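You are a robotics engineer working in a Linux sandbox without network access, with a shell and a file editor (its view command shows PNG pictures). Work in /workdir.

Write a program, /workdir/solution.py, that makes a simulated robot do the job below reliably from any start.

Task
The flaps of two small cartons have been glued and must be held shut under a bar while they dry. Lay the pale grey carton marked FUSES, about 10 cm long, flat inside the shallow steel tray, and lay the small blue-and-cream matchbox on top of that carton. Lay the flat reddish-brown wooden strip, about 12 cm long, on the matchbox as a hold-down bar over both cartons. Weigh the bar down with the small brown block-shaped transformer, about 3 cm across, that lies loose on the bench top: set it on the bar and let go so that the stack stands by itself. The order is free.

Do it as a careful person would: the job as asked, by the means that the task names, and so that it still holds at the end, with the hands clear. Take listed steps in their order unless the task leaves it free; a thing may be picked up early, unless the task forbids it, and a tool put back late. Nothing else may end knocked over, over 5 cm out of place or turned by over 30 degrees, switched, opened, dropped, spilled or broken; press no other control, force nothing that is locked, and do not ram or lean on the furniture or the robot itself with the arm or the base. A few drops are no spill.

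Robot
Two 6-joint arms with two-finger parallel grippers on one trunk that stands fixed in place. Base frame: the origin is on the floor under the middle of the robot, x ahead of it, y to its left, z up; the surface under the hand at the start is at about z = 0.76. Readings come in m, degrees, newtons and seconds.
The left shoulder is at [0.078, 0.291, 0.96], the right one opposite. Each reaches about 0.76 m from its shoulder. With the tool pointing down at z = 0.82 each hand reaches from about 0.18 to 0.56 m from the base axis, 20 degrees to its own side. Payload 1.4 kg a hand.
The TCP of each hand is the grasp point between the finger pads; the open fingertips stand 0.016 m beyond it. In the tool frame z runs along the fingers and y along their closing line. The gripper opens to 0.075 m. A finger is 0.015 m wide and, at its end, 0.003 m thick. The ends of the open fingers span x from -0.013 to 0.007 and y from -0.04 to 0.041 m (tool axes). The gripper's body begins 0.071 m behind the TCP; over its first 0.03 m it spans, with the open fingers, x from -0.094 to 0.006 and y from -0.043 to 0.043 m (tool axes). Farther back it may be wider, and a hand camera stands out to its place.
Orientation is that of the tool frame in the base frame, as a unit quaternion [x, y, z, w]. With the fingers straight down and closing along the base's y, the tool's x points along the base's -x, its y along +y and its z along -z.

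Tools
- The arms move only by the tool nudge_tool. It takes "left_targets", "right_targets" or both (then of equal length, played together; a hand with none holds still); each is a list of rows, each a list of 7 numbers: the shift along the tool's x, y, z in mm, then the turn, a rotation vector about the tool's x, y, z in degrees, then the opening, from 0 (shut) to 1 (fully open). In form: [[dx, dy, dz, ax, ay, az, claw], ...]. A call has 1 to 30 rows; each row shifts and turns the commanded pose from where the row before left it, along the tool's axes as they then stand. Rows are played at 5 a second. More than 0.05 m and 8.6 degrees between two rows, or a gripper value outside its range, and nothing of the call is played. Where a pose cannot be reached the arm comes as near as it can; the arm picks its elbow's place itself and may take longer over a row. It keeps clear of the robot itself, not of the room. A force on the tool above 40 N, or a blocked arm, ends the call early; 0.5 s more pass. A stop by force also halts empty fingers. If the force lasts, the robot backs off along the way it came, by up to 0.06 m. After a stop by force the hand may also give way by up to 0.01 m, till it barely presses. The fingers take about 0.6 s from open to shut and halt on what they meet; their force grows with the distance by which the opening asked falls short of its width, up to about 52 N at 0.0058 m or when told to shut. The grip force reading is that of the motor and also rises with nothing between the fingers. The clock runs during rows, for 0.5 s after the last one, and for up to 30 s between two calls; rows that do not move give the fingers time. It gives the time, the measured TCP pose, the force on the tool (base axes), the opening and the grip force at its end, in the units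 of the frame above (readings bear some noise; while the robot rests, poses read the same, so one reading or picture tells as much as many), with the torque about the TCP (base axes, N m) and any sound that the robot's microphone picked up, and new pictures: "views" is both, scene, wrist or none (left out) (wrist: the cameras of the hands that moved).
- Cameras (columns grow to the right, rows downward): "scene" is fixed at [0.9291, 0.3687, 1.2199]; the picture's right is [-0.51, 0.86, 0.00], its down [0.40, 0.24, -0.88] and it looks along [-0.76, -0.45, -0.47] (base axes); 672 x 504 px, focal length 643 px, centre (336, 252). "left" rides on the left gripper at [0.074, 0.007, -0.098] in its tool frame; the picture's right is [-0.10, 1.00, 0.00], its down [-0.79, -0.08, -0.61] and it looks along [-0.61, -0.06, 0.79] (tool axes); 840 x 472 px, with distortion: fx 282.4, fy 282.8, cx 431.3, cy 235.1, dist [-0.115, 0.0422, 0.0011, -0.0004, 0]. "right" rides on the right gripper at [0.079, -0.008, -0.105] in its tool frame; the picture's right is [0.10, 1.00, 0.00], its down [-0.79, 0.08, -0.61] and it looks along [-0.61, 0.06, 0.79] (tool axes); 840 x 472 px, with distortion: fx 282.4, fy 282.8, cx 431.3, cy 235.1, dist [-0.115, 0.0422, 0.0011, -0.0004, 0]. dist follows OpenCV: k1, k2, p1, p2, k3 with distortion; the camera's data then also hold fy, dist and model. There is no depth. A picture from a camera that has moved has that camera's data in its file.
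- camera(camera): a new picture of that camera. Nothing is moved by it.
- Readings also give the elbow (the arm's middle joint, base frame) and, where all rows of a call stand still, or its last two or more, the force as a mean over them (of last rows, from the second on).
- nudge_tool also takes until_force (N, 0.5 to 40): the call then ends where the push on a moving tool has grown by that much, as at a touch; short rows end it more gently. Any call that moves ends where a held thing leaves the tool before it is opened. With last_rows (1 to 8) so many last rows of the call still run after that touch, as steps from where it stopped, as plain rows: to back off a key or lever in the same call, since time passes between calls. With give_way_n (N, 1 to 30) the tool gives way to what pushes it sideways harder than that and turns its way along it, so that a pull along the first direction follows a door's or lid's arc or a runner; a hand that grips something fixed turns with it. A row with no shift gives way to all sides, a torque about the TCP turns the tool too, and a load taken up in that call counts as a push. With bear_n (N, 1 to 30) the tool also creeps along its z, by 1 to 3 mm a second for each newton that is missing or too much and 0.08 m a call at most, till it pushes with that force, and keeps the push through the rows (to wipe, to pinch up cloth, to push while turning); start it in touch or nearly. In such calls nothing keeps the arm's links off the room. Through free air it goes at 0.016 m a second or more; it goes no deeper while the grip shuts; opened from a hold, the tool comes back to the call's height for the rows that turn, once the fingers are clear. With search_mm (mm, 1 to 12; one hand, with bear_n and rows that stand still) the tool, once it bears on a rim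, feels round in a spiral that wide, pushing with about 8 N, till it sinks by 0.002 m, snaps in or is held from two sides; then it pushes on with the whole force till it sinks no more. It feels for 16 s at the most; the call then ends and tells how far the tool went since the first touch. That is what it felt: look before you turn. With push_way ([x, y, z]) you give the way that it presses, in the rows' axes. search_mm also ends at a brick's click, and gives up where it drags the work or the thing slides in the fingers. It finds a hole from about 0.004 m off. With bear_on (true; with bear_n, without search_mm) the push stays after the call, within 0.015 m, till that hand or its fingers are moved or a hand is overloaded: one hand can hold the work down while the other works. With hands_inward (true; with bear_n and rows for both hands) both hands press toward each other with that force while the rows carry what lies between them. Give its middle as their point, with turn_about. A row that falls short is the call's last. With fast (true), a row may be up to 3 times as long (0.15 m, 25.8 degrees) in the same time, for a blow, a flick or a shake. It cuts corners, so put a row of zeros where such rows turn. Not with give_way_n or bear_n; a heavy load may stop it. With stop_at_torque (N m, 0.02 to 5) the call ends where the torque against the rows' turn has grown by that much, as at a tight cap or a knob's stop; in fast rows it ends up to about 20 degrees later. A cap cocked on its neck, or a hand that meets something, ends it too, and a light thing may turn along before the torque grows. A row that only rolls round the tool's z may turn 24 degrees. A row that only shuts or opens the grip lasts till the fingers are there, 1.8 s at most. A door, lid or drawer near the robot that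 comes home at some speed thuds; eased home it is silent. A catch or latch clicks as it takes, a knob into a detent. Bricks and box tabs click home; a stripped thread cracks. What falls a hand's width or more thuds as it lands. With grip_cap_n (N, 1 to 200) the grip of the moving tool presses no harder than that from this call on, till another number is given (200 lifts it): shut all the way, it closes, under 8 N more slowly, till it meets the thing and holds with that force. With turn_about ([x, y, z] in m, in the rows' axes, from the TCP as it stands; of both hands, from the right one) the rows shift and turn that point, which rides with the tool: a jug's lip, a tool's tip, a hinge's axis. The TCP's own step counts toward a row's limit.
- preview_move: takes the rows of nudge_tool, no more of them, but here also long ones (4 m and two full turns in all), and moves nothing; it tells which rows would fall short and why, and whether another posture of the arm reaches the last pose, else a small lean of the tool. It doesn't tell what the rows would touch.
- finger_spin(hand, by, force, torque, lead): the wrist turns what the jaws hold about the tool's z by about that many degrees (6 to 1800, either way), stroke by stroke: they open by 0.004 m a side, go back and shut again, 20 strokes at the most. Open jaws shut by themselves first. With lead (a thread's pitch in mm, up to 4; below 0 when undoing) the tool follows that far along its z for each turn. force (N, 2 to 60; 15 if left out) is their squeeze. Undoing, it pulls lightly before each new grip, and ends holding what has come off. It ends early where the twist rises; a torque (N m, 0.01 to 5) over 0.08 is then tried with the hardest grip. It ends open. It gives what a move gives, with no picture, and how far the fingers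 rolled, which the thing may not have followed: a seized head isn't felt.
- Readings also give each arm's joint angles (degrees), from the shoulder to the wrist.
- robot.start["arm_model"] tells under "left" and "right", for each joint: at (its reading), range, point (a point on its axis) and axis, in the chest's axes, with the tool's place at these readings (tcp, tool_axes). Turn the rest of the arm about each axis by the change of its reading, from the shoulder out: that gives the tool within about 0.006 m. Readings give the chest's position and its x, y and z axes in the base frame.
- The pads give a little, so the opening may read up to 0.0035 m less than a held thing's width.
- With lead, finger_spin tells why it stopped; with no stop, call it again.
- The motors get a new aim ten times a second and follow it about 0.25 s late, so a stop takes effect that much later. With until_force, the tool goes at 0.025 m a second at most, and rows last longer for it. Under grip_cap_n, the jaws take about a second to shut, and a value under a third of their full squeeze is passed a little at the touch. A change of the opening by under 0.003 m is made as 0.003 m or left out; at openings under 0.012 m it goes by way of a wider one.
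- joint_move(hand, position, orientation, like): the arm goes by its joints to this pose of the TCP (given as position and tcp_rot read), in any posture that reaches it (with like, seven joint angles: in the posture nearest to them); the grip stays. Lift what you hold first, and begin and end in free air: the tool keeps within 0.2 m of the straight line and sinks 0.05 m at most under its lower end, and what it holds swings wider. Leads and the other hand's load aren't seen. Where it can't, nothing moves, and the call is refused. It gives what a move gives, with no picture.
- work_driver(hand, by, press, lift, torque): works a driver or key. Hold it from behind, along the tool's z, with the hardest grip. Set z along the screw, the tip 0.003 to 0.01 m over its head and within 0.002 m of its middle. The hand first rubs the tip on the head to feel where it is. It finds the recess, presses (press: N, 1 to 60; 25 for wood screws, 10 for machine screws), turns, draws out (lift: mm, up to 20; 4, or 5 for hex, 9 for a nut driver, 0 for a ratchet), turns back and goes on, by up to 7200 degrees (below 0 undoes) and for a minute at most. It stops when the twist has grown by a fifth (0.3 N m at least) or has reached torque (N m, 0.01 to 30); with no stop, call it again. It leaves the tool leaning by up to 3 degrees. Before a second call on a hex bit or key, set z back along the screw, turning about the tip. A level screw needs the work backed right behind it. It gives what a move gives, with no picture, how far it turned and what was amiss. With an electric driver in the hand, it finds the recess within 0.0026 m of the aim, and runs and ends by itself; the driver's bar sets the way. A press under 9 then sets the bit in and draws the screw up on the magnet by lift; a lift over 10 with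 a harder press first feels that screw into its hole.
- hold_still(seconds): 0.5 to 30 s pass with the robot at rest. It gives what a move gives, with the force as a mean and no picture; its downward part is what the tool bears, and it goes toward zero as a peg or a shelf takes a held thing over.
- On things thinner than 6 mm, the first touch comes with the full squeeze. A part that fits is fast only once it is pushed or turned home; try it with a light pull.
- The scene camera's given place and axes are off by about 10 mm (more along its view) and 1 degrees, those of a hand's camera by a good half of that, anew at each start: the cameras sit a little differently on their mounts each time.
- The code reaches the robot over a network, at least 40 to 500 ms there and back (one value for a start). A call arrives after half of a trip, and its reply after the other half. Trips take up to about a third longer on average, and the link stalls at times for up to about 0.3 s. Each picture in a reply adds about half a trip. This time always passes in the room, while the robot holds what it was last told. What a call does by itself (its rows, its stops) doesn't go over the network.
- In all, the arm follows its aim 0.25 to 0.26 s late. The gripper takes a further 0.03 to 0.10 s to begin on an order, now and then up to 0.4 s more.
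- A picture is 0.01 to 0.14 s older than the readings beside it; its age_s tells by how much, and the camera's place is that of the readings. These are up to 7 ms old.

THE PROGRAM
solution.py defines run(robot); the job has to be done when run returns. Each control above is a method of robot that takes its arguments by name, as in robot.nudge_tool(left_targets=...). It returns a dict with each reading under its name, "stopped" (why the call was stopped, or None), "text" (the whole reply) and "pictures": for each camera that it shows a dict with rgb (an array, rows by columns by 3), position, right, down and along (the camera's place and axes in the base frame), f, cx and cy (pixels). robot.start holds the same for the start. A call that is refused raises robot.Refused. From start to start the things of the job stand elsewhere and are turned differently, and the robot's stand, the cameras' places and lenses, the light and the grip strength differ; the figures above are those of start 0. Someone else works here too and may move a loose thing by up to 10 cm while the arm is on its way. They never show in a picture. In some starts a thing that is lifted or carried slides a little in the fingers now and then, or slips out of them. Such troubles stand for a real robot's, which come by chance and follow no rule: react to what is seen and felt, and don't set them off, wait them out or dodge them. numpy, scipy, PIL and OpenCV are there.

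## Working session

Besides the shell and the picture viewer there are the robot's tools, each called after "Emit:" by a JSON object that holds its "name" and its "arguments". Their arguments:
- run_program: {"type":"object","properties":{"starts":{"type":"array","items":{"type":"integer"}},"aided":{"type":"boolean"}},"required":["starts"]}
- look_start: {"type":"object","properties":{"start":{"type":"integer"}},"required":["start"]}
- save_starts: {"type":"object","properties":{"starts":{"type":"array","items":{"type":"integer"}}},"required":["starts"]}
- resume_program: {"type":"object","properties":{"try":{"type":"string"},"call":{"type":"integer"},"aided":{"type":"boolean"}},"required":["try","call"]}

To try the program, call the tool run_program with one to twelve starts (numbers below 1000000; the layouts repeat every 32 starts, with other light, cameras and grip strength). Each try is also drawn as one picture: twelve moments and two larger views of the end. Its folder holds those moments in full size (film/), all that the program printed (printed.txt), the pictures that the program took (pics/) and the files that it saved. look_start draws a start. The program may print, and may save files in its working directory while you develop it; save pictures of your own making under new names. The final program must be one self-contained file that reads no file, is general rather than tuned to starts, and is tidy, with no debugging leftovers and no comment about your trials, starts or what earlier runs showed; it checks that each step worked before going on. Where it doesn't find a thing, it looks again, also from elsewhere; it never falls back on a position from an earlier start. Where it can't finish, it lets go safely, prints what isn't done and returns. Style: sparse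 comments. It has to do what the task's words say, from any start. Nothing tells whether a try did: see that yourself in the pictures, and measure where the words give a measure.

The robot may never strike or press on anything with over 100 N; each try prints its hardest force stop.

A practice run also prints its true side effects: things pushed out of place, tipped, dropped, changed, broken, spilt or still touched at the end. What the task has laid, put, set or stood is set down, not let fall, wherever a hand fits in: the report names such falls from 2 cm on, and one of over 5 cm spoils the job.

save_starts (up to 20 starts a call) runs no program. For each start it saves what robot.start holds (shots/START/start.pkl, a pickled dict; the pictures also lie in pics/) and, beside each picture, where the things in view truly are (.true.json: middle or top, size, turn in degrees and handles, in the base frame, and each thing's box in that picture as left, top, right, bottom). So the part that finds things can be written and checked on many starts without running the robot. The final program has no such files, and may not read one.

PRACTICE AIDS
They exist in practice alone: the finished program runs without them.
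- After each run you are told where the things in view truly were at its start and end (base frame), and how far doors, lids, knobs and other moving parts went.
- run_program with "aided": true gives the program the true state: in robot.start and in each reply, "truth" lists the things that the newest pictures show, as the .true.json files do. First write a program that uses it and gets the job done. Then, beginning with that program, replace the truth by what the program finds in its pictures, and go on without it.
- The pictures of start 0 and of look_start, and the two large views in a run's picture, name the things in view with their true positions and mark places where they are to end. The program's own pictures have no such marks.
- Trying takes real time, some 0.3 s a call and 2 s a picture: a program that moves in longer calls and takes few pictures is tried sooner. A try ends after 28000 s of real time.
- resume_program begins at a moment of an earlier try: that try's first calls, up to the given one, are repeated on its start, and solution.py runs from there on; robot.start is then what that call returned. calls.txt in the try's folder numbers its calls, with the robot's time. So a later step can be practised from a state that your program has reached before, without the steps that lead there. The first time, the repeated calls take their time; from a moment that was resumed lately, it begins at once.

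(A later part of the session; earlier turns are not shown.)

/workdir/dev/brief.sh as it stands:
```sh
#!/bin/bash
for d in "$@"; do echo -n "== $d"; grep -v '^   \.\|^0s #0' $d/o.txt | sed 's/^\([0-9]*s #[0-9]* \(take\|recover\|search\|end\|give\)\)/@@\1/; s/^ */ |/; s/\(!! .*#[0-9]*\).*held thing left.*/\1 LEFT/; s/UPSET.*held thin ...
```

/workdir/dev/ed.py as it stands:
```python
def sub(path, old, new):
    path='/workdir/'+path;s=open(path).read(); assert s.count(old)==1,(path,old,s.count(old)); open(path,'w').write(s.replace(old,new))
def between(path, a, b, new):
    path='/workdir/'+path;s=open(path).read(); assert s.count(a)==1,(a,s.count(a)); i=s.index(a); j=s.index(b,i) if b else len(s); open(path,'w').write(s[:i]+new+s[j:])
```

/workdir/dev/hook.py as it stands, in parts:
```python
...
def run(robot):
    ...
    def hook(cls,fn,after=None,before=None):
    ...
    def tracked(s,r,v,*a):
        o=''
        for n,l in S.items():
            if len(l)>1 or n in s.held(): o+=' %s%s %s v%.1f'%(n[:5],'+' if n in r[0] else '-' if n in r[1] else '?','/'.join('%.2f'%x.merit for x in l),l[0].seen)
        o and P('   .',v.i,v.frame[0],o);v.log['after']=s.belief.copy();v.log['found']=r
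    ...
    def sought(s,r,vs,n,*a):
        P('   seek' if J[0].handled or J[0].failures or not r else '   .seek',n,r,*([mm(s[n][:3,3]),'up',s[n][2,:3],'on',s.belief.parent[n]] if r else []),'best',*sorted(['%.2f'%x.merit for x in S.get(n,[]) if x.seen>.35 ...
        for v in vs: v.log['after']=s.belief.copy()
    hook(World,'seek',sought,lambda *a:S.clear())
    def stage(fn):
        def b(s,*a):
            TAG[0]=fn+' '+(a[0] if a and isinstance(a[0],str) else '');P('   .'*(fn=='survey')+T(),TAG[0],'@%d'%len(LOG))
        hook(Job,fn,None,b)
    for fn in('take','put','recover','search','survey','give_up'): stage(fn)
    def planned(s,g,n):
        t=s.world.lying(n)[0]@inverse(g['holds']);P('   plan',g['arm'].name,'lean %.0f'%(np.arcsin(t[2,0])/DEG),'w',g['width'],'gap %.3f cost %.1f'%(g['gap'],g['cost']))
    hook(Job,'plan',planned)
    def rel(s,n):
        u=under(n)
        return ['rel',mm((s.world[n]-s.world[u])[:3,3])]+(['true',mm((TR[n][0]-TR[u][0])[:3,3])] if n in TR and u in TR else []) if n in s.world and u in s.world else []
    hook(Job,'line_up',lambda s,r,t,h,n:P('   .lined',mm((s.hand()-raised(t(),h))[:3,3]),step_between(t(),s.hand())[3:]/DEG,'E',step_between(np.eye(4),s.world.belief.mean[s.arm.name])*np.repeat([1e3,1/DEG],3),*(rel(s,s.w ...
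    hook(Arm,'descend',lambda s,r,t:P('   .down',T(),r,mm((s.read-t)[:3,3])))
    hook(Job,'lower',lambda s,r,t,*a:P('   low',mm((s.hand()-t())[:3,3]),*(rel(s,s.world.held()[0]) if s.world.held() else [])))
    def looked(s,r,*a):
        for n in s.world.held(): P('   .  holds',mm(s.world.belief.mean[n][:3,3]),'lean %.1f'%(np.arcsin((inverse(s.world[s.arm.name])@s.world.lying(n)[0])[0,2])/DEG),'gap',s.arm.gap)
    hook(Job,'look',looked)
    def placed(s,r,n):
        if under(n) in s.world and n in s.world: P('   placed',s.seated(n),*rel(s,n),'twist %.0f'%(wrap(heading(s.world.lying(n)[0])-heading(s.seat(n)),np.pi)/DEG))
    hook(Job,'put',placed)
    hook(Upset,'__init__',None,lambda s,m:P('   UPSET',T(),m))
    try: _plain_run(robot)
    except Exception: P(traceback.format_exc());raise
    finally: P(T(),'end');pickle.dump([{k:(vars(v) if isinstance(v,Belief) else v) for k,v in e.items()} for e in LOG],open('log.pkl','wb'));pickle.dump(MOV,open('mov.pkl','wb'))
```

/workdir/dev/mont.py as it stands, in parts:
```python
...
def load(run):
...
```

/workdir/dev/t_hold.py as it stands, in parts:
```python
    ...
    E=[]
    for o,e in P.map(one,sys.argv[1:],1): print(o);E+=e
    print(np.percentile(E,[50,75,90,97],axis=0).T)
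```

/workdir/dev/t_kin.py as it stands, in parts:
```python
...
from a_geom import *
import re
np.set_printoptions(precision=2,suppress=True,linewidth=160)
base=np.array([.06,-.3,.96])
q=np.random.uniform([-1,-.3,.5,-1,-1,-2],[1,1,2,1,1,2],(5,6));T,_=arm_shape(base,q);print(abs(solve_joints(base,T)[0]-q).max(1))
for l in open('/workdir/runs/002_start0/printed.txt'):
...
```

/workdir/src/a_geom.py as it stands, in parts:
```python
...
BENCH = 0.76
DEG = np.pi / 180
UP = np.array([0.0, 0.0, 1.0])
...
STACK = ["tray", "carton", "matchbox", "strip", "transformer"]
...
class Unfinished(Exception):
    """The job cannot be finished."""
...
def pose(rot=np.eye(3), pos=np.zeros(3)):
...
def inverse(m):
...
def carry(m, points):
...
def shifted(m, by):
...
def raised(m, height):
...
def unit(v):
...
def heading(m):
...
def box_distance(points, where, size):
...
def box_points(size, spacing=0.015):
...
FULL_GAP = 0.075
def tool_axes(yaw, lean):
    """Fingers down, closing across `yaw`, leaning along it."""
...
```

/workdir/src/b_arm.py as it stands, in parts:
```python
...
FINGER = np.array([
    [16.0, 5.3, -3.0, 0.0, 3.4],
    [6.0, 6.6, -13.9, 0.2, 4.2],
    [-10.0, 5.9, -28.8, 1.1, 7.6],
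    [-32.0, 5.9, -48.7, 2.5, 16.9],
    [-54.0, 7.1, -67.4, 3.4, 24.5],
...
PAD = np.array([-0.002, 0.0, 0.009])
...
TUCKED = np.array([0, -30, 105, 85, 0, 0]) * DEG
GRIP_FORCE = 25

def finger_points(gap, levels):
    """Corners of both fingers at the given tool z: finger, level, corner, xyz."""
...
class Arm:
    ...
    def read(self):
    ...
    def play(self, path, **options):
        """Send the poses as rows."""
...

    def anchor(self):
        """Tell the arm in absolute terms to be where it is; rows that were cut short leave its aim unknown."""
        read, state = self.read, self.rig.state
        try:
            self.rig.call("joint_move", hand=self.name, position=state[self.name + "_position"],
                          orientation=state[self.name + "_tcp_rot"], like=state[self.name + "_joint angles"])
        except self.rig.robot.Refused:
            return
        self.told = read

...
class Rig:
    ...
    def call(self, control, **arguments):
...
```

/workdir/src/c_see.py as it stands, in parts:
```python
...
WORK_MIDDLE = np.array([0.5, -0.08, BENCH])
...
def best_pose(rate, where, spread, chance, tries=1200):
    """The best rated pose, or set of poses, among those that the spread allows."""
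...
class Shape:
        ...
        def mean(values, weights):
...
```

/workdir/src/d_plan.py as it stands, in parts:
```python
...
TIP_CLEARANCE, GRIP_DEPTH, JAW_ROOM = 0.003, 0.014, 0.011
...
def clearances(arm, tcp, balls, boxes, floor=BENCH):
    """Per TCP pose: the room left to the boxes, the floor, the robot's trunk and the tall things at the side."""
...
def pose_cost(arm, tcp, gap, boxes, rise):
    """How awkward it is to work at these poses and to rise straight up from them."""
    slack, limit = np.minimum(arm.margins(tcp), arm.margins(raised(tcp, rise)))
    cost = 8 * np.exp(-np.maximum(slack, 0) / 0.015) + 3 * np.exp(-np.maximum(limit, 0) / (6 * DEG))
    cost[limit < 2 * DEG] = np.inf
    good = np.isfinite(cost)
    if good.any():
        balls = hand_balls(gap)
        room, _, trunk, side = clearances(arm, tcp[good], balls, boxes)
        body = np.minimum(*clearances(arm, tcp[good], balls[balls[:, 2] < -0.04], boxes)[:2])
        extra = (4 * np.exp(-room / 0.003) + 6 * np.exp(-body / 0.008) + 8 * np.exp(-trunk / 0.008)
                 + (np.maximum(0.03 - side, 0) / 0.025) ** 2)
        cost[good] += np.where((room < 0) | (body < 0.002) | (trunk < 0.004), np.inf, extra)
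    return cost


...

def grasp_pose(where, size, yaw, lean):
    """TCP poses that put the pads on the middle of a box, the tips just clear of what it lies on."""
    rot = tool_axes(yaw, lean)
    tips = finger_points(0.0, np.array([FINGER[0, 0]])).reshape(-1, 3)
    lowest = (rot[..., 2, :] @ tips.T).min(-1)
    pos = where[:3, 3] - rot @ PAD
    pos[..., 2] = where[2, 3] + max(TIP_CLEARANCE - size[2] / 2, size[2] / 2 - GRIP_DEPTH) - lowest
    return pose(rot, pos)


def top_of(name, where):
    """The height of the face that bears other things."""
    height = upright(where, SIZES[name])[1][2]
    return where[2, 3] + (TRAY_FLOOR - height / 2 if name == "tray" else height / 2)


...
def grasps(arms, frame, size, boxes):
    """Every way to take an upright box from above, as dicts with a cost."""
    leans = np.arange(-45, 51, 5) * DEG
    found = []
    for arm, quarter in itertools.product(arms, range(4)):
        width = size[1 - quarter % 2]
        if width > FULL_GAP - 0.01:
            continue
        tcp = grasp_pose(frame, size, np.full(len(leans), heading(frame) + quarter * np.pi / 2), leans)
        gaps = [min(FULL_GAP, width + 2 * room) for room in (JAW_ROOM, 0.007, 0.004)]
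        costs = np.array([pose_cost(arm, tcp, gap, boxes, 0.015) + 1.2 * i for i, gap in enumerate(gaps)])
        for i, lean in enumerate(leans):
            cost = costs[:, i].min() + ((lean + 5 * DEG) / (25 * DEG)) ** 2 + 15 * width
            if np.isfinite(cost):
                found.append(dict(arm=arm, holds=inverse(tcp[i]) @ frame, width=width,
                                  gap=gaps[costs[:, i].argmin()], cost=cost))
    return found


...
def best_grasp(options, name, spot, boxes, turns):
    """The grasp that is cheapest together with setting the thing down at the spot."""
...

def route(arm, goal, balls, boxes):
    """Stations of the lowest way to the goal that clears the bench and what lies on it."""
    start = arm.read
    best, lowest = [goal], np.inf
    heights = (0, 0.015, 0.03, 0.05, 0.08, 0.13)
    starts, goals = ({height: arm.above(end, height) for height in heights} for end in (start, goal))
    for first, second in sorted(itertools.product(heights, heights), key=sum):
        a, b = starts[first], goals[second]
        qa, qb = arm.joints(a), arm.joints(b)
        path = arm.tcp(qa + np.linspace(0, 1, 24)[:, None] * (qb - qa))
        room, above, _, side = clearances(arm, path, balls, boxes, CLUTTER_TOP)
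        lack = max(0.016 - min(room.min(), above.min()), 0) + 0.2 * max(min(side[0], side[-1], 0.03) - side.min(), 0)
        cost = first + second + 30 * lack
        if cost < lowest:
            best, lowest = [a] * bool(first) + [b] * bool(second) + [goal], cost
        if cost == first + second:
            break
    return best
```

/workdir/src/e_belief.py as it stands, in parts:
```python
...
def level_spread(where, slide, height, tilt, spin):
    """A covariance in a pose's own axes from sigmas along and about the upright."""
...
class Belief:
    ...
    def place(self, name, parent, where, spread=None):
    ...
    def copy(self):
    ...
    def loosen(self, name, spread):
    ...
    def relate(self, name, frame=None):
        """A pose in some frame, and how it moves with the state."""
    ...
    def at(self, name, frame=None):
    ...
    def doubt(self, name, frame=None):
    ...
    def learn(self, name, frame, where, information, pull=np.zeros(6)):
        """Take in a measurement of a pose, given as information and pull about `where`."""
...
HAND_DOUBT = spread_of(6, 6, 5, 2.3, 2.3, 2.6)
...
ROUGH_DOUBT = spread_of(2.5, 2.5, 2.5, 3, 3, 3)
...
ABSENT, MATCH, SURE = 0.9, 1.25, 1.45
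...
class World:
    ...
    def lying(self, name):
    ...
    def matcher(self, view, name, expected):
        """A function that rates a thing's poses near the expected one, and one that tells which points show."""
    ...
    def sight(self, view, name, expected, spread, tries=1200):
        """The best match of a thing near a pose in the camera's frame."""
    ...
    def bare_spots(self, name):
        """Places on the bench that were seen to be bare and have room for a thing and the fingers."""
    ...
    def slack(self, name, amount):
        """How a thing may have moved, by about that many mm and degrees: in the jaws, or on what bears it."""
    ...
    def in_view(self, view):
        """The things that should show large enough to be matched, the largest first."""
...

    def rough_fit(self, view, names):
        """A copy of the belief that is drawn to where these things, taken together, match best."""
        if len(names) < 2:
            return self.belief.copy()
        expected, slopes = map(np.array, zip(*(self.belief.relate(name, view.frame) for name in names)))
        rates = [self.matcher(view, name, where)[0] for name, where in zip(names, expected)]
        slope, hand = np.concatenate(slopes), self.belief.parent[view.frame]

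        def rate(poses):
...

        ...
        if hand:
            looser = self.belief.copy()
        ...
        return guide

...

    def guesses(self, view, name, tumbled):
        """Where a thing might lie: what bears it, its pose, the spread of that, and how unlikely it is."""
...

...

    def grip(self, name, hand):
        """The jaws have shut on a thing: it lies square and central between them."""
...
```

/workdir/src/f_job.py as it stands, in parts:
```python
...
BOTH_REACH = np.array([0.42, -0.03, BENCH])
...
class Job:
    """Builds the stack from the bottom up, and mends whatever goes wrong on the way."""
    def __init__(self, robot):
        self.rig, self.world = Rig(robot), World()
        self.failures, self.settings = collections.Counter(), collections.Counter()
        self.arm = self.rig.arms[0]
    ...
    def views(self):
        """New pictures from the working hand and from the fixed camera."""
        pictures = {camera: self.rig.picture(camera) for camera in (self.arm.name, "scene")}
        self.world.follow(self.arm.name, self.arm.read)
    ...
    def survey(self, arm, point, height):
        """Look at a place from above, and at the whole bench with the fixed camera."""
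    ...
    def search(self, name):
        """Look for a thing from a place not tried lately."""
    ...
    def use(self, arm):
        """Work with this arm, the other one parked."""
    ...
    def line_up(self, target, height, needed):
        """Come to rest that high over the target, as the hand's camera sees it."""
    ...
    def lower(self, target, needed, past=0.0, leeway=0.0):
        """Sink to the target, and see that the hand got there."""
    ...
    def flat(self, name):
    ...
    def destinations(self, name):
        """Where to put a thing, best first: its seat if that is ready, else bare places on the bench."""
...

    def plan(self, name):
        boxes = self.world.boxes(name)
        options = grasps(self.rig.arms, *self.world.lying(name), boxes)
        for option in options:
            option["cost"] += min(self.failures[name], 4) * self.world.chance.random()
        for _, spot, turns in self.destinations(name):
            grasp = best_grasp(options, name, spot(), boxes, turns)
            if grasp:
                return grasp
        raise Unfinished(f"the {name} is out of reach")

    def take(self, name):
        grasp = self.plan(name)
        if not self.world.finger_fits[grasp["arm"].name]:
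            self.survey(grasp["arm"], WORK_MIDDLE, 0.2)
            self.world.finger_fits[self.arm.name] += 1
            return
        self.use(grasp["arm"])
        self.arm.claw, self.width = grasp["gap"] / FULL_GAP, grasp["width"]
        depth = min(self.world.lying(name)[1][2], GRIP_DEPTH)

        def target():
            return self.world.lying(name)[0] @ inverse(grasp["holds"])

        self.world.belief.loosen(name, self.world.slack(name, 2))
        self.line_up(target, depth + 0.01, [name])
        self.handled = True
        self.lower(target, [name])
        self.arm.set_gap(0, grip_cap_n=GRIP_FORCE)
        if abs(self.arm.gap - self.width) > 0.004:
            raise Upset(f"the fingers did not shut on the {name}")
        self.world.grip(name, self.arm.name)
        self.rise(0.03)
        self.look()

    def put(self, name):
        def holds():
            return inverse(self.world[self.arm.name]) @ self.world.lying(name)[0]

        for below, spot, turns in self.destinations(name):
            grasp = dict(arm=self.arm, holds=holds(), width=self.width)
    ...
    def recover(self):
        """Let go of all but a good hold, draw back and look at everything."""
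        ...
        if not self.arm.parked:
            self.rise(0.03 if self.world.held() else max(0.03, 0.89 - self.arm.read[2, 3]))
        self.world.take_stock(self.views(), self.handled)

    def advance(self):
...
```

```bash
cd /workdir/dev; export OMP_NUM_THREADS=1 OPENBLAS_NUM_THREADS=1; python t_look.py 010_start4 72,74,76 | cut -c1-260; python - <<'EOF'
from show import *
L=load('010_start4')
for i in range(68,84,2):
    e=L[i];print(i,e['tag'],'read',e['read'][:3,3]*1e3,'true',e['T']['strip'][0][:3,3]*1e3,e['T']['strip'][1],'tray',e['T']['tray'][0][:3,3]*1e3,'in hand',(inverse(e['read'])@e['T']['strip'][0])[:3,3]*1e3)
EOF
```

```text
72 E [-0.8  2.  -0.8  1.4 -1.9 -3.9] sd [4.8 4.8 3.9 1.8 1.8 2. ] q [29.7 65.6 24.6 74.7 -1.1 18.5]
   [({'strip'}, set()), ({'matchbox', 'tray', 'strip', 'carton', 'transformer'}, set()), ({'tray', 'transformer', 'carton'}, set())] 
   r.strip 2.93/2.93 s.tray 1.89/1.90 s.carto 2.28/2.29 s.strip 1.99/1.99 s.match 2.43/2.43 s.trans 2.06/2.06 r.tray 1.31/0.88/0.86 r.carto 1.79/2.05 r.trans 1.09/1.60 
   E [-3.7 -4.7 -5.7 -3.  -5.1 -3.4]
74 E [-3.5  0.6 -6.7 -2.1 -5.5 -5.5] sd [2.4 2.6 1.7 0.9 0.8 0.9] q [30.9 72.6 13.8 75.9 -5.5 18.9]
   [({'strip'}, set()), ({'matchbox', 'tray', 'strip', 'carton', 'transformer'}, set()), (set(), {'transformer'})] 
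   r.strip 2.45/2.80 s.tray 1.55/1.56 s.carto 2.09/2.09 s.strip 0.42/1.47 s.match 2.17/2.22 s.trans 1.97/1.98 r.tray 0.58/0.66/1.32 r.carto 0.78/1.13/1.66 r.match 0.83/0.85/0.73 r.trans 0.23/0.34/0.48 
   E [ -4.5 -12.8   6.8  -0.7  -2.8  -3.6]
76 E [-2.4 -2.6 -5.3 -2.6 -5.4 -5.5] sd [2.5 2.7 1.9 0.9 0.9 1. ] q [30.9 59.1 40.5 60.7 -4.2 18.2]
   [({'strip'}, set()), ({'matchbox', 'tray', 'strip', 'carton', 'transformer'}, set()), ({'transformer', 'carton'}, set())] 
   r.strip 1.19/2.95 s.tray 1.96/1.97 s.carto 2.33/2.33 s.strip 2.13/2.14 s.match 2.41/2.41 s.trans 2.03/2.03 r.tray 1.16/1.21/1.23 r.carto 1.78/1.80 r.match 0.86 r.trans 1.58/1.60 
   E [ 2.1 -1.1 -3.6 -1.  -4.1 -6.1]
68 296s #142 take strip read [399.7  37.  777.1] true [399.  56. 766.] 0 tray [521. -15. 770.] in hand [-13.4   7.4  15.9]
70 304s #146 take strip read [397.2  35.8 812.6] true [397.  54. 800.] 1 tray [521. -15. 770.] in hand [-12.8   6.5  16.9]
72 310s #149 put strip read [513.1 -28.7 885.3] true [510. -20. 870.] 2 tray [521. -15. 770.] in hand [ 5.3  8.1 15. ]
74 315s #152 put strip read [529.9 -20.9 872.5] true [526. -15. 840.] 3 tray [521. -15. 770.] in hand [12.9  6.1 30. ]
76 320s #155 put strip read [522.3 -21.4 872.7] true [525. -12. 863.] 5 tray [521. -15. 770.] in hand [-1.   8.2 11. ]
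78 325s #158 put strip read [520.2 -23.4 853.9] true [518. -14. 842.] 2 tray [521. -15. 770.] in hand [ 3.6  8.8 12. ]
80 330s #161 put strip read [524.9 -24.4 859.2] true [521. -16. 847.] 2 tray [521. -15. 770.] in hand [ 5.7  8.1 11.6]
82 335s #164 put strip read [525.1 -24.  860.2] true [523. -15. 849.] 3 tray [521. -15. 770.] in hand [ 3.7  8.4 11.2]
```

View /workdir/out/a.png

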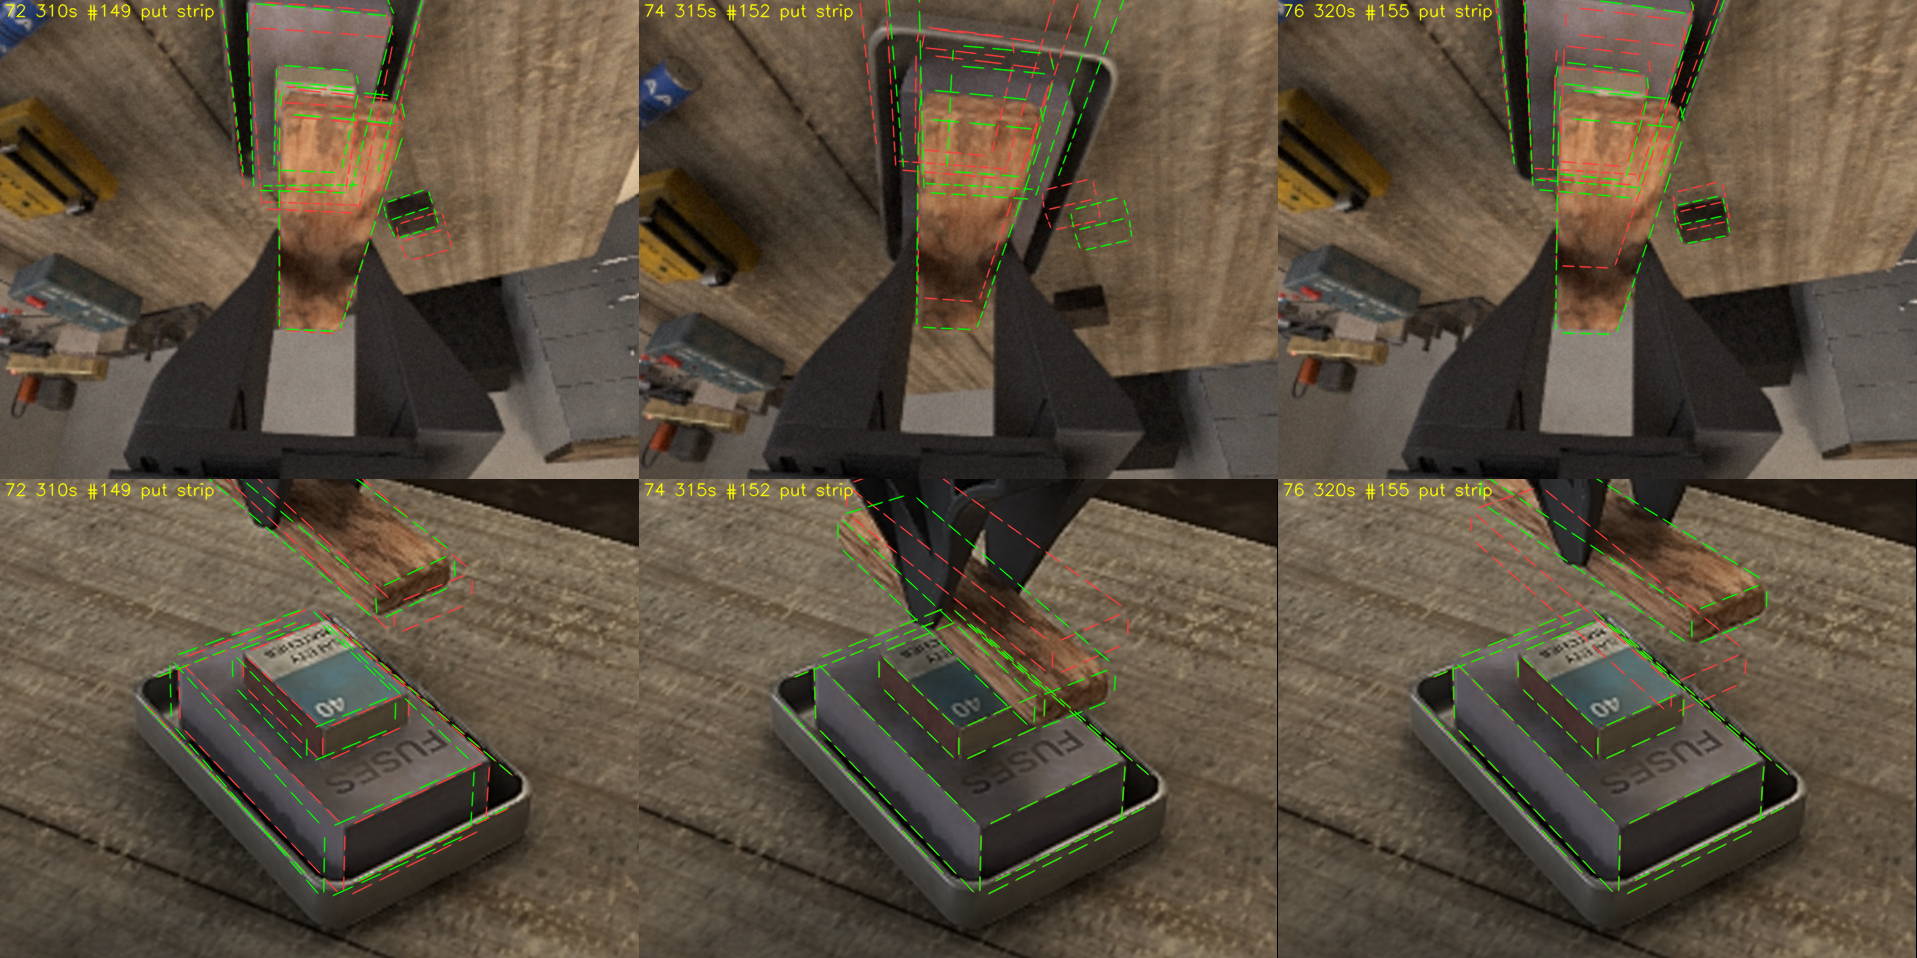

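```bash
cd /workdir/dev; export OMP_NUM_THREADS=1 OPENBLAS_NUM_THREADS=1; PYTHONPATH=. python - <<'EOF'
from ed import *
between('src/e_belief.py','    def rough_fit(self','    def guesses','''    def rough_fit(self, view, names, hand):
        """A copy of the belief that is drawn to where these things, taken together, match best.

        If that takes a larger error of the hand than was thought possible, the belief allows for it.
        """
        if not names:
            return self.belief.copy()
        expected, slopes = map(np.array, zip(*(self.belief.relate(name, view.frame) for name in names)))
        rates = [self.matcher(view, name, where)[0] for name, where in zip(names, expected)]
        slope = np.concatenate(slopes)

        def rate(poses):
            return sum(each(poses[:, i]) for i, each in enumerate(rates)) / len(rates) ** 0.5

        best = best_pose(rate, expected, slope @ self.belief.spread @ slope.T, self.chance, 800)
        for share in (0.5, 3) if hand else ():
            looser = self.belief.copy()
            looser.loosen(hand, share * HAND_DOUBT)
            wider = best_pose(rate, expected, slope @ looser.spread @ slope.T, self.chance)
            if rate(wider[None]) > max(rate(best[None]) + 0.25, 0.7 * len(rates) ** 0.5):
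                self.belief, best = looser, wider
        guide = self.belief.copy()
        for name, where in zip(names, best):
            guide.learn(name, view.frame, where, np.linalg.inv(ROUGH_DOUBT))
        return guide

    def track(self, view, among, steady, hand=None):
        """Match known things, of which the steady ones can't have moved far.

        Returns those that were found and those that should show but don't.
        """
        found, missing = set(), set()
        names = [name for name in self.in_view(view) if name in among]
        for name in names:
            self.belief.loosen(name, self.slack(name, 1.0 if name in self.held() else 0.3))
        guide = self.rough_fit(view, [name for name in names if name in steady], hand)

        def match(name, amount):
            spread = guide.doubt(name, view.frame) + self.slack(name, amount)
            return self.sight(view, name, guide.at(name, view.frame), spread, 1200 if amount > 3 else 400)

        for name in sorted(names, key=lambda name: (name not in steady, -match(name, 0).merit)):
            best, moved = match(name, 0), 0
            if best.seen < 0.25:
                continue
            for amount in (2,) if name in steady else (8, 18):
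                wider = match(name, amount)
                if wider.merit > max(best.merit + 0.15, SURE) and wider.seen > 0.4:
                    best, moved = wider, amount
                if best.merit > SURE:
                    break
            if best.merit > MATCH:
                for belief in (guide, self.belief):
                    belief.loosen(name, self.slack(name, moved))
                    belief.learn(name, view.frame, best.where, best.information, best.pull)
                found.add(name)
            elif best.merit < ABSENT and best.seen > 0.5:
                missing.add(name)
        return found, missing

    def check(self, views):
        """Track the hold, then the whole scene, then what is near the hand; returns each round's verdicts."""
        wrist, scene = views
        held, hand = self.held(), self.belief.parent[wrist.frame]
        hold = self.track(wrist, held, ())
        far = self.track(scene, STACK, held, hand)
        return hold, far, self.track(wrist, set(STACK) - set(held), far[0], hand)

''')
sub('dev/t_hold.py',"    for o,e in P.map(one,sys.argv[1:],1): print(o);E+=e","""    import re
    for o,e in P.map(one,sys.argv[1:],1):
        E+=e;print(o.split()[0],*[l.split()[0]+':'+m for l in o.split('\\n')[1:] for m in [re.sub(r' \\d+mm \\d+°','',x) for x in l.split('|')[2:]] if int(re.search(r' e(\\d+)',m)[1])>3 or '?' in m])""")
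sub('dev/t_hold.py','[50,75,90,97],axis=0).T)','[50,75,90,97],axis=0).T,np.mean(E,0)*10)')
EOF
time python t_hold.py 014_start{5,6,8,9,11,13,14,19} 010_start{1,2,3,4}
```

```text
014_start5
014_start6 carto:14 e4(1)
014_start8
014_start9
014_start11 carto:14 e8(4) 
014_start13
014_start14 strip:50 e5(3) 
014_start19
010_start1 trans:78 e6(8) 
010_start2
010_start3
010_start4 strip:72 e14(2)  strip:74 e24(2) 
[[ 1.2  1.9  2.4  3.5]
 [ 1.5  2.6  7.1 11.1]] [16.2 27. ]
real	4m10.690s
user	7m35.860s
sys	0m2.108s
```

```bash
cd /workdir/dev; export OMP_NUM_THREADS=1 OPENBLAS_NUM_THREADS=1; python t_look.py 010_start4 72 1 | cut -c1-400; cp ../out/a.png ../out/b.png;  python t_look.py 014_start11 12,14 1 | cut -c1-400; python - <<'EOF'
import cv2,numpy as np
cv2.imwrite('/workdir/out/a.png',np.hstack([cv2.imread('/workdir/out/b.png'),cv2.imread('/workdir/out/a.png')]))
EOF
```

```text
72 E [-0.8  2.  -0.8  1.4 -1.9 -3.9] sd [4.8 4.8 3.9 1.8 1.8 2. ] q [29.7 65.6 24.6 74.7 -1.1 18.5]
   (({'strip'}, set()), ({'tray', 'transformer', 'carton', 'matchbox', 'strip'}, set()), ({'transformer', 'carton', 'tray'}, set())) 
   r.strip 2.93/2.93/2.93 s.tray 1.89/1.88/1.91 s.carto 2.35/2.24/2.24 s.strip 2.01/2.03/2.03 s.match 2.43/2.43/2.43 s.trans 2.06/2.06/2.06 r.tray 1.28/1.37/1.34 r.carto 2.10/2.11/2.12 r.trans 1.63/1.63/1.64 
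   E [-3.7  1.8 -7.1 -1.7 -5.9 -6.1]
12 E [9.2 2.7 3.4 0.7 4.4 0.7] sd [3.1 3.7 2.  0.6 0.6 0.8] q [  4.6   3.2 143.6   3.3  14.9 -22.4]
   (({'carton'}, set()), ({'strip', 'tray', 'carton', 'transformer', 'matchbox'}, set()), ({'strip', 'matchbox', 'tray'}, set())) 
   r.carto 2.62/2.62/2.62 s.tray 2.21/2.19/2.26 s.strip 2.30/2.30/2.30 s.carto 1.57/1.57/1.57 s.match 1.89/1.89/1.88 s.trans 2.04/2.04/2.04 r.tray 1.72/1.70/1.74 r.match 1.98/1.98/1.99 r.strip 2.04/2.04/2.06 
   E [9.3 3.1 3.3 0.7 4.5 0.6]
14 E [5.9 2.  2.1 0.4 2.9 0.4] sd [5.  5.2 4.  1.8 1.8 2. ] q [ 28.6  54.6  53.7  40.8  15.9 -25. ]
   (({'carton'}, set()), ({'strip', 'tray', 'carton', 'transformer', 'matchbox'}, set()), ({'strip', 'tray'}, set())) 
   r.carto 2.77/2.77/2.77 s.tray 2.25/2.25/2.32 s.carto 1.98/1.99/1.99 s.strip 2.27/2.28/2.29 s.match 1.86/1.88/1.86 s.trans 1.94/1.94/1.94 r.tray 1.60/1.55/1.42 r.strip 2.19/2.19/2.21 
   E [ 6.9 -7.6  6.5  2.1  4.5 -0.3]
```

View /workdir/out/a.png

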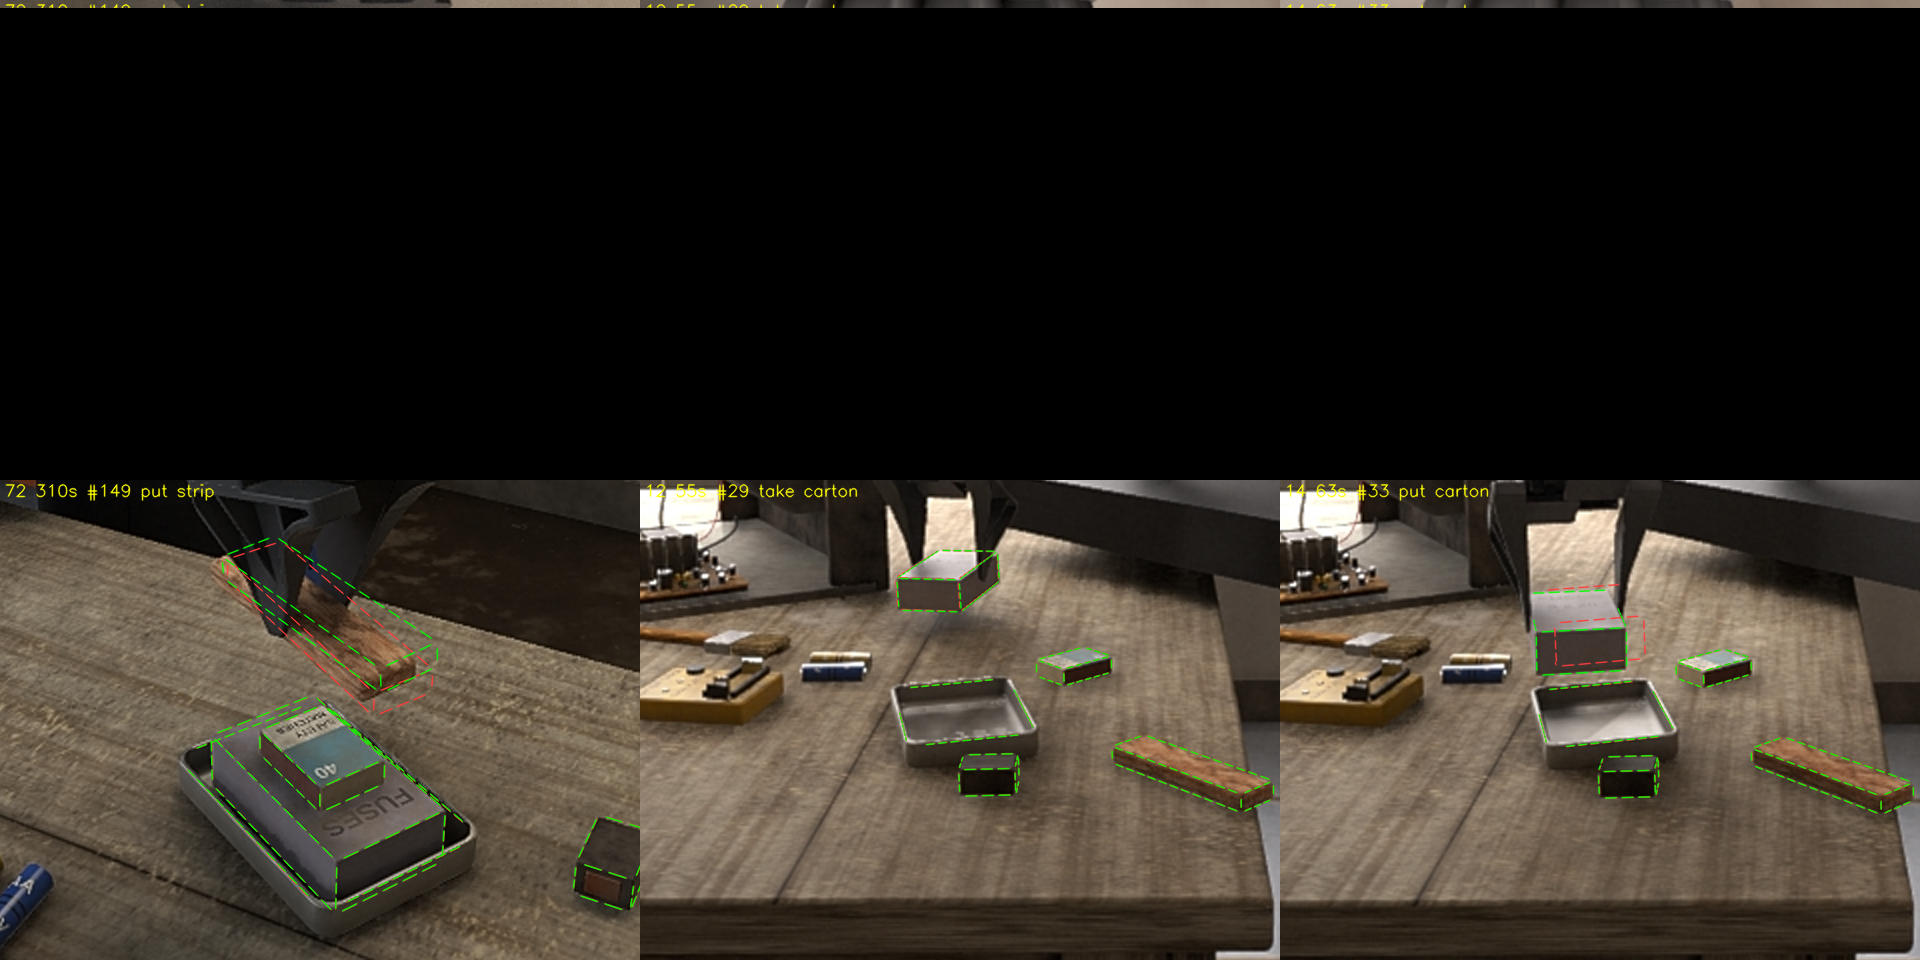

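```bash
cd /workdir/dev; export OMP_NUM_THREADS=1 OPENBLAS_NUM_THREADS=1; PYTHONPATH=. python - <<'EOF'
from ed import *
sub('src/f_job.py','''        pictures = {camera''','''        self.rig.call("hold_still", seconds=0.5)
        pictures = {camera''')
sub('src/b_arm.py','''    def anchor(self):''','''    def wipe(self, way):
        """Move along a level way, bearing down lightly."""
        path = [shifted(self.told, share * way) for share in np.r_[np.zeros(5), np.linspace(0, 1, 22)]]
        self.play(path, bear_n=WIPE_FORCE, push_way=[*map(float, -self.told[2, :3])])
        self.told = self.read

    def anchor(self):''')
sub('src/b_arm.py','GRIP_FORCE = 25','GRIP_FORCE, WIPE_FORCE = 25, 3')
between('src/d_plan.py','def grasp_pose','def top_of','''def tip_pose(point, yaw, lean):
    """TCP poses that put the pads over a point and the lowest corner of the fingertips at its height."""
    rot = tool_axes(yaw, lean)
    tips = finger_points(0.0, FINGER[:1, 0]).reshape(-1, 3)
    pos = point - rot @ PAD
    pos[..., 2] = point[2] - (rot[..., 2, :] @ tips.T).min(-1)
    return pose(rot, pos)


''')
sub('src/d_plan.py','''        tcp = grasp_pose(frame, size, np.full(len(leans), heading(frame) + quarter * np.pi / 2), leans)
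''','''        tcp = tip_pose(point, np.full(len(leans), heading(frame) + quarter * np.pi / 2), leans)
''')
sub('src/d_plan.py','''    leans = np.arange(-45, 51, 5) * DEG
''','''    leans = np.arange(-45, 51, 5) * DEG
    point = frame[:3, 3] + max(TIP_CLEARANCE - size[2] / 2, size[2] / 2 - GRIP_DEPTH) * UP
''')
sub('src/d_plan.py','''        room, _, trunk, side = clearances(arm, tcp[good], balls, boxes)
''','''        room, _, trunk, side = clearances(arm, tcp[good], balls, boxes)
        trunk = np.minimum(trunk, clearances(arm, raised(tcp[good], 0.035), balls, [])[2])
''')
sub('src/d_plan.py','''def route(arm''','''def best_pull(arms, frame, size, ways, boxes):
    """The cheapest way to set the shut fingertips on an upright box and draw it along one of the ways."""
    swings, leans = np.mgrid[-75:76:25, -45:46:15].reshape(2, -1) * DEG
    body, best = carry(frame, box_points(size, 0.01)), None
    for rank, way in enumerate(ways):
        swept = body + np.linspace(0.3, 1, 6)[:, None, None] * way
        if any(box_distance(swept, *box).min() < 0.002 for box in boxes):
            continue
        lead = np.min(np.maximum(size[:2] / 2 - 0.009, 0) / (np.abs(unit(way) @ frame[:3, :2]) + 0.01))
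        point = frame[:3, 3] + lead * unit(way) + size[2] / 2 * UP
        for arm in arms:
            tcp = tip_pose(point, np.arctan2(*(point - arm.base)[1::-1]) + swings, leans)
            costs = sum(pose_cost(arm, end, 0.0, boxes, 0.015) for end in (tcp, shifted(tcp, way)))
            costs += (leans / (30 * DEG)) ** 2 + 0.3 * np.abs(swings) + 0.3 * rank
            if costs.min() < (best["cost"] if best else np.inf):
                best = dict(arm=arm, holds=inverse(tcp[costs.argmin()]) @ frame, way=way, cost=costs.min())
    return best


def route(arm''')
between('src/f_job.py','    def plan(self','        depth = min(','''    def plan(self, name):
        """The best grasp with a place to set the thing down; None if it has to be dragged first."""
        frame, size = self.world.lying(name)
        if not self.flat(name) and frame[2, 3] - size[2] / 2 < BENCH + 0.003:
            return None
        boxes = self.world.boxes(name)
        options = grasps(self.rig.arms, frame, size, boxes)
        for option in options:
            option["cost"] += min(self.failures[name], 4) * self.world.chance.random()
        plans = (best_grasp(options, name, spot(), boxes, turns) for _, spot, turns in self.destinations(name))
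        return next(filter(None, plans), None)

    def ready(self, arm):
        """Work with this arm; False if its camera had to be set up first, so that plans may be stale."""
        if self.world.finger_fits[arm.name]:
            self.use(arm)
            return True
        self.survey(arm, WORK_MIDDLE, 0.2)
        self.world.finger_fits[arm.name] += 1
        return False

    def drag(self, name):
        """Draw a thing into the open with the fingertips, or pull it over if it stands on edge."""
        frame, size = self.world.lying(name)
        if self.flat(name):
            spots = self.world.bare_spots(name)
            ways = (spots - frame[:3, 3]) * [1, 1, 0]
            lengths = np.linalg.norm(ways, axis=1)
            order = np.argsort(np.linalg.norm(spots - BOTH_REACH, axis=1) + lengths)
            ways = ways[order][(lengths[order] > 0.04) & (lengths[order] < 0.16)][:48:4]
        else:
            ways = np.outer([-1, 1], frame[:3, size[:2].argmin()] * size[2])
        pull = best_pull(self.rig.arms, frame, size, ways, self.world.boxes(name))
        if not pull or self.drags[name] > 3:
            raise Unfinished(f"the {name} is out of reach")
        if not self.ready(pull["arm"]):
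            return

        def target():
            return self.world.lying(name)[0] @ inverse(pull["holds"])

        self.arm.claw, self.width = 0.0, 0.03
        self.line_up(target, 0.012, [name])
        self.handled = True
        self.lower(target, [name], 0.002)
        self.drags[name] += 1
        self.world.shove(name, pull["way"])
        self.arm.wipe(pull["way"])
        self.recover()

    def take(self, name):
        grasp = self.plan(name)
        if not grasp:
            return self.drag(name)
        if not self.ready(grasp["arm"]):
            return
        self.arm.claw, self.width = grasp["gap"] / FULL_GAP, grasp["width"]
''')
sub('src/f_job.py','self.failures, self.settings = collections.Counter(), collections.Counter()','self.failures, self.settings, self.drags = (collections.Counter() for _ in range(3))')
sub('src/f_job.py','''max(0.03, 0.89 - self.arm.read[2, 3]))
''','''max(0.03, 0.89 - self.arm.read[2, 3]))
            self.arm.anchor()
''')
sub('src/e_belief.py','''    def grip(self, name, hand):''','''    def shove(self, name, way):
        """A thing is being drawn that way over the bench."""
        where = shifted(self[name], way)
        self.belief.place(name, None, where, level_spread(where, 10, 0.3, 0.3, 10))

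    def grip(self, name, hand):''')
sub('dev/hook.py',"for fn in('take','put',","for fn in('take','drag','put',")
sub('dev/hook.py',"        t=s.world.lying(n)[0]@inverse(g['holds'])","        if not g: return\n        t=s.world.lying(n)[0]@inverse(g['holds'])")
sub('dev/hook.py',"    hook(Upset,","    hook(Arm,'wipe',lambda s,r,w:P('   wiped',mm(w),s.name,mm(s.read[:3,3]),'lean %.0f'%(np.arcsin(s.read[2,0])/DEG),s.rig.state[s.name+'_wrist_force']))\n    hook(Upset,")
sub('dev/hook.py',"o+=' %s%s %s v%.1f'%(n[:5],'+' if n in r[0] else '-' if n in r[1] else '?','/'.join('%.2f'%x.merit for x in l),l[0].seen)","o+=' %s%s %s v%.1f'%(n[:5],'+' if n in r[0] else '-' if n in r[1] else '?','/'.join('%.2f'%x.merit for x in l[1:]),l[0].seen)")
EOF
cat > force_drag.py <<'EOF'

_plan=Job.plan
def _forced(self,name):
    return _plan(self,name) if self.drags[name] or self.settings[name] else None
Job.plan=_forced
EOF
cd ..; ./build.sh force_drag hook; cat dev/brief.sh | tail -1 | cut -c1-50
```

```text
1689 solution.py
for d in "$@"; do echo -n "== $d"; grep -v '^   \.
```

Emit:
{"name": "run_program", "arguments": {"starts": [9,6,8], "aided": true}}

```text
start 9: the program ran to its end; ended at 654 s after 346 calls; force stops 0; side effects: none; picture: runs/015_start9/film.png
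truly, at the start (base frame, m): fuse box middle [0.339, -0.152, 0.775], turned 104.0 degrees; parts tray middle [0.523, -0.074, 0.77], turned -79.0 degrees; matchbox middle [0.24, -0.11, 0.767], turned -147.0 degrees; wooden offcut middle [0.397, 0.001, 0.766], turned -142.0 degrees; small transformer middle [0.559, 0.064, 0.769], turned 45.0 degrees; AA battery middle [0.486, -0.221, 0.767], turned 130.0 degrees; AA battery middle [0.507, -0.2, 0.767], turned 138.0 degrees; dusting brush middle [0.535, -0.371, 0.766], turned 115.0 degrees; black test button middle [0.601, -0.244, 0.78], slid to -0.0 (shut 0.0, open 0.001); sprung battery contact middle [0.614, -0.178, 0.785], slid to -0.0 (shut 0.0, open 0.004); battery checker middle [0.608, -0.212, 0.775], turned -143.0 degrees; anode lead middle [0.458, -0.557, 0.897]; opened television middle [0.423, -0.647, 0.926], turned 78.0 degrees; yoke harness middle [0.446, -0.612, 0.867]; solder reel middle [0.679, -0.367, 0.773], turned 5.0 degrees
truly, at the end (base frame, m): fuse box middle [0.528, -0.08, 0.779], turned 11.0 degrees; parts tray middle [0.525, -0.08, 0.77], turned -78.0 degrees; matchbox middle [0.527, -0.079, 0.801], turned -168.0 degrees; wooden offcut middle [0.53, -0.079, 0.814], turned -80.0 degrees; small transformer middle [0.531, -0.077, 0.829], turned 39.0 degrees
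truly, parts that move: black test button slides from 0 (shut) to 1 (open) mm: -0 at the start, -0 to -0 on the way, -0 at the end; sprung battery contact slides from 0 (shut) to 4 (open) mm: -0 at the start, -0 to -0 on the way, -0 at the end; tester switch turns from -10 (shut) to 10 (open) degrees: -10 at the start, -10 to -10 on the way, -10 at the end
Trying again: the hand did not come down where it should
Trying again: the hand did not come down where it should
Done: the carton, matchbox, strip and transformer stand stacked in the tray.

start 6: the program ran to its end; ended at 594 s after 341 calls; force stops 0; side effects: none; picture: runs/015_start6/film.png
truly, at the start (base frame, m): fuse box middle [0.281, -0.069, 0.775], turned 57.0 degrees; parts tray middle [0.489, 0.054, 0.77], turned -48.0 degrees; matchbox middle [0.39, -0.004, 0.767], turned 84.0 degrees; wooden offcut middle [0.486, 0.168, 0.766], turned -42.0 degrees; small transformer middle [0.594, 0.099, 0.769], turned 45.0 degrees; AA battery middle [0.521, -0.186, 0.767], turned 130.0 degrees; AA battery middle [0.542, -0.164, 0.767], turned 138.0 degrees; sprung battery contact middle [0.649, -0.143, 0.785], slid to -0.0 (shut 0.0, open 0.004); black test button middle [0.636, -0.209, 0.78], slid to -0.0 (shut 0.0, open 0.001); battery checker middle [0.643, -0.177, 0.775], turned -143.0 degrees; dusting brush middle [0.57, -0.335, 0.766], turned 115.0 degrees
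truly, at the end (base frame, m): fuse box middle [0.492, 0.054, 0.779], turned 43.0 degrees; parts tray middle [0.489, 0.054, 0.77], turned -48.0 degrees; matchbox middle [0.492, 0.055, 0.801], turned 43.0 degrees; wooden offcut middle [0.494, 0.057, 0.814], turned -48.0 degrees; small transformer middle [0.492, 0.061, 0.829], turned 42.0 degrees
truly, parts that move: sprung battery contact slides from 0 (shut) to 4 (open) mm: -0 at the start, -0 to -0 on the way, -0 at the end; black test button slides from 0 (shut) to 1 (open) mm: -0 at the start, -0 to -0 on the way, -0 at the end; tester switch turns from -10 (shut) to 10 (open) degrees: -10 at the start, -10 to -10 on the way, -10 at the end
Trying again: the left arm stopped: stopped in row 9 (left hand): the held thing left the tool; the commanded pose is now the measured one
Done: the carton, matchbox, strip and transformer stand stacked in the tray.

start 8: the program ran to its end; ended at 652 s after 396 calls; force stops 0; side effects: none; picture: runs/015_start8/film.png
truly, at the start (base frame, m): fuse box middle [0.424, -0.115, 0.775], turned 73.0 degrees; parts tray middle [0.598, 0.023, 0.77], turned 38.0 degrees; matchbox middle [0.303, -0.025, 0.767], turned -160.0 degrees; wooden offcut middle [0.441, 0.011, 0.766], turned -45.0 degrees; small transformer middle [0.629, 0.134, 0.769], turned 45.0 degrees; opened television middle [0.493, -0.576, 0.926], turned 78.0 degrees; anode lead middle [0.528, -0.486, 0.897]; yoke harness middle [0.517, -0.541, 0.867]; AA battery middle [0.577, -0.129, 0.767], turned 138.0 degrees; AA battery middle [0.556, -0.15, 0.767], turned 130.0 degrees; TV main board middle [0.572, -0.493, 0.807], turned 78.0 degrees; neck board harness middle [0.595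, -0.585, 0.874]
truly, at the end (base frame, m): fuse box middle [0.576, -0.004, 0.779], turned 146.0 degrees; parts tray middle [0.575, -0.008, 0.77], turned 56.0 degrees; matchbox middle [0.575, -0.003, 0.801], turned 146.0 degrees; wooden offcut middle [0.575, -0.002, 0.814], turned 56.0 degrees; small transformer middle [0.575, 0.0, 0.829], turned 144.0 degrees
truly, parts that move: sprung battery contact slides from 0 (shut) to 4 (open) mm: -0 at the start, -0 to -0 on the way, -0 at the end; black test button slides from 0 (shut) to 1 (open) mm: -0 at the start, -0 to -0 on the way, -0 at the end; tester switch turns from -10 (shut) to 10 (open) degrees: -10 at the start, -10 to -10 on the way, -10 at the end
Trying again: things have moved since the step was planned
Trying again: things have moved since the step was planned
Done: the carton, matchbox, strip and transformer stand stacked in the tray.
```

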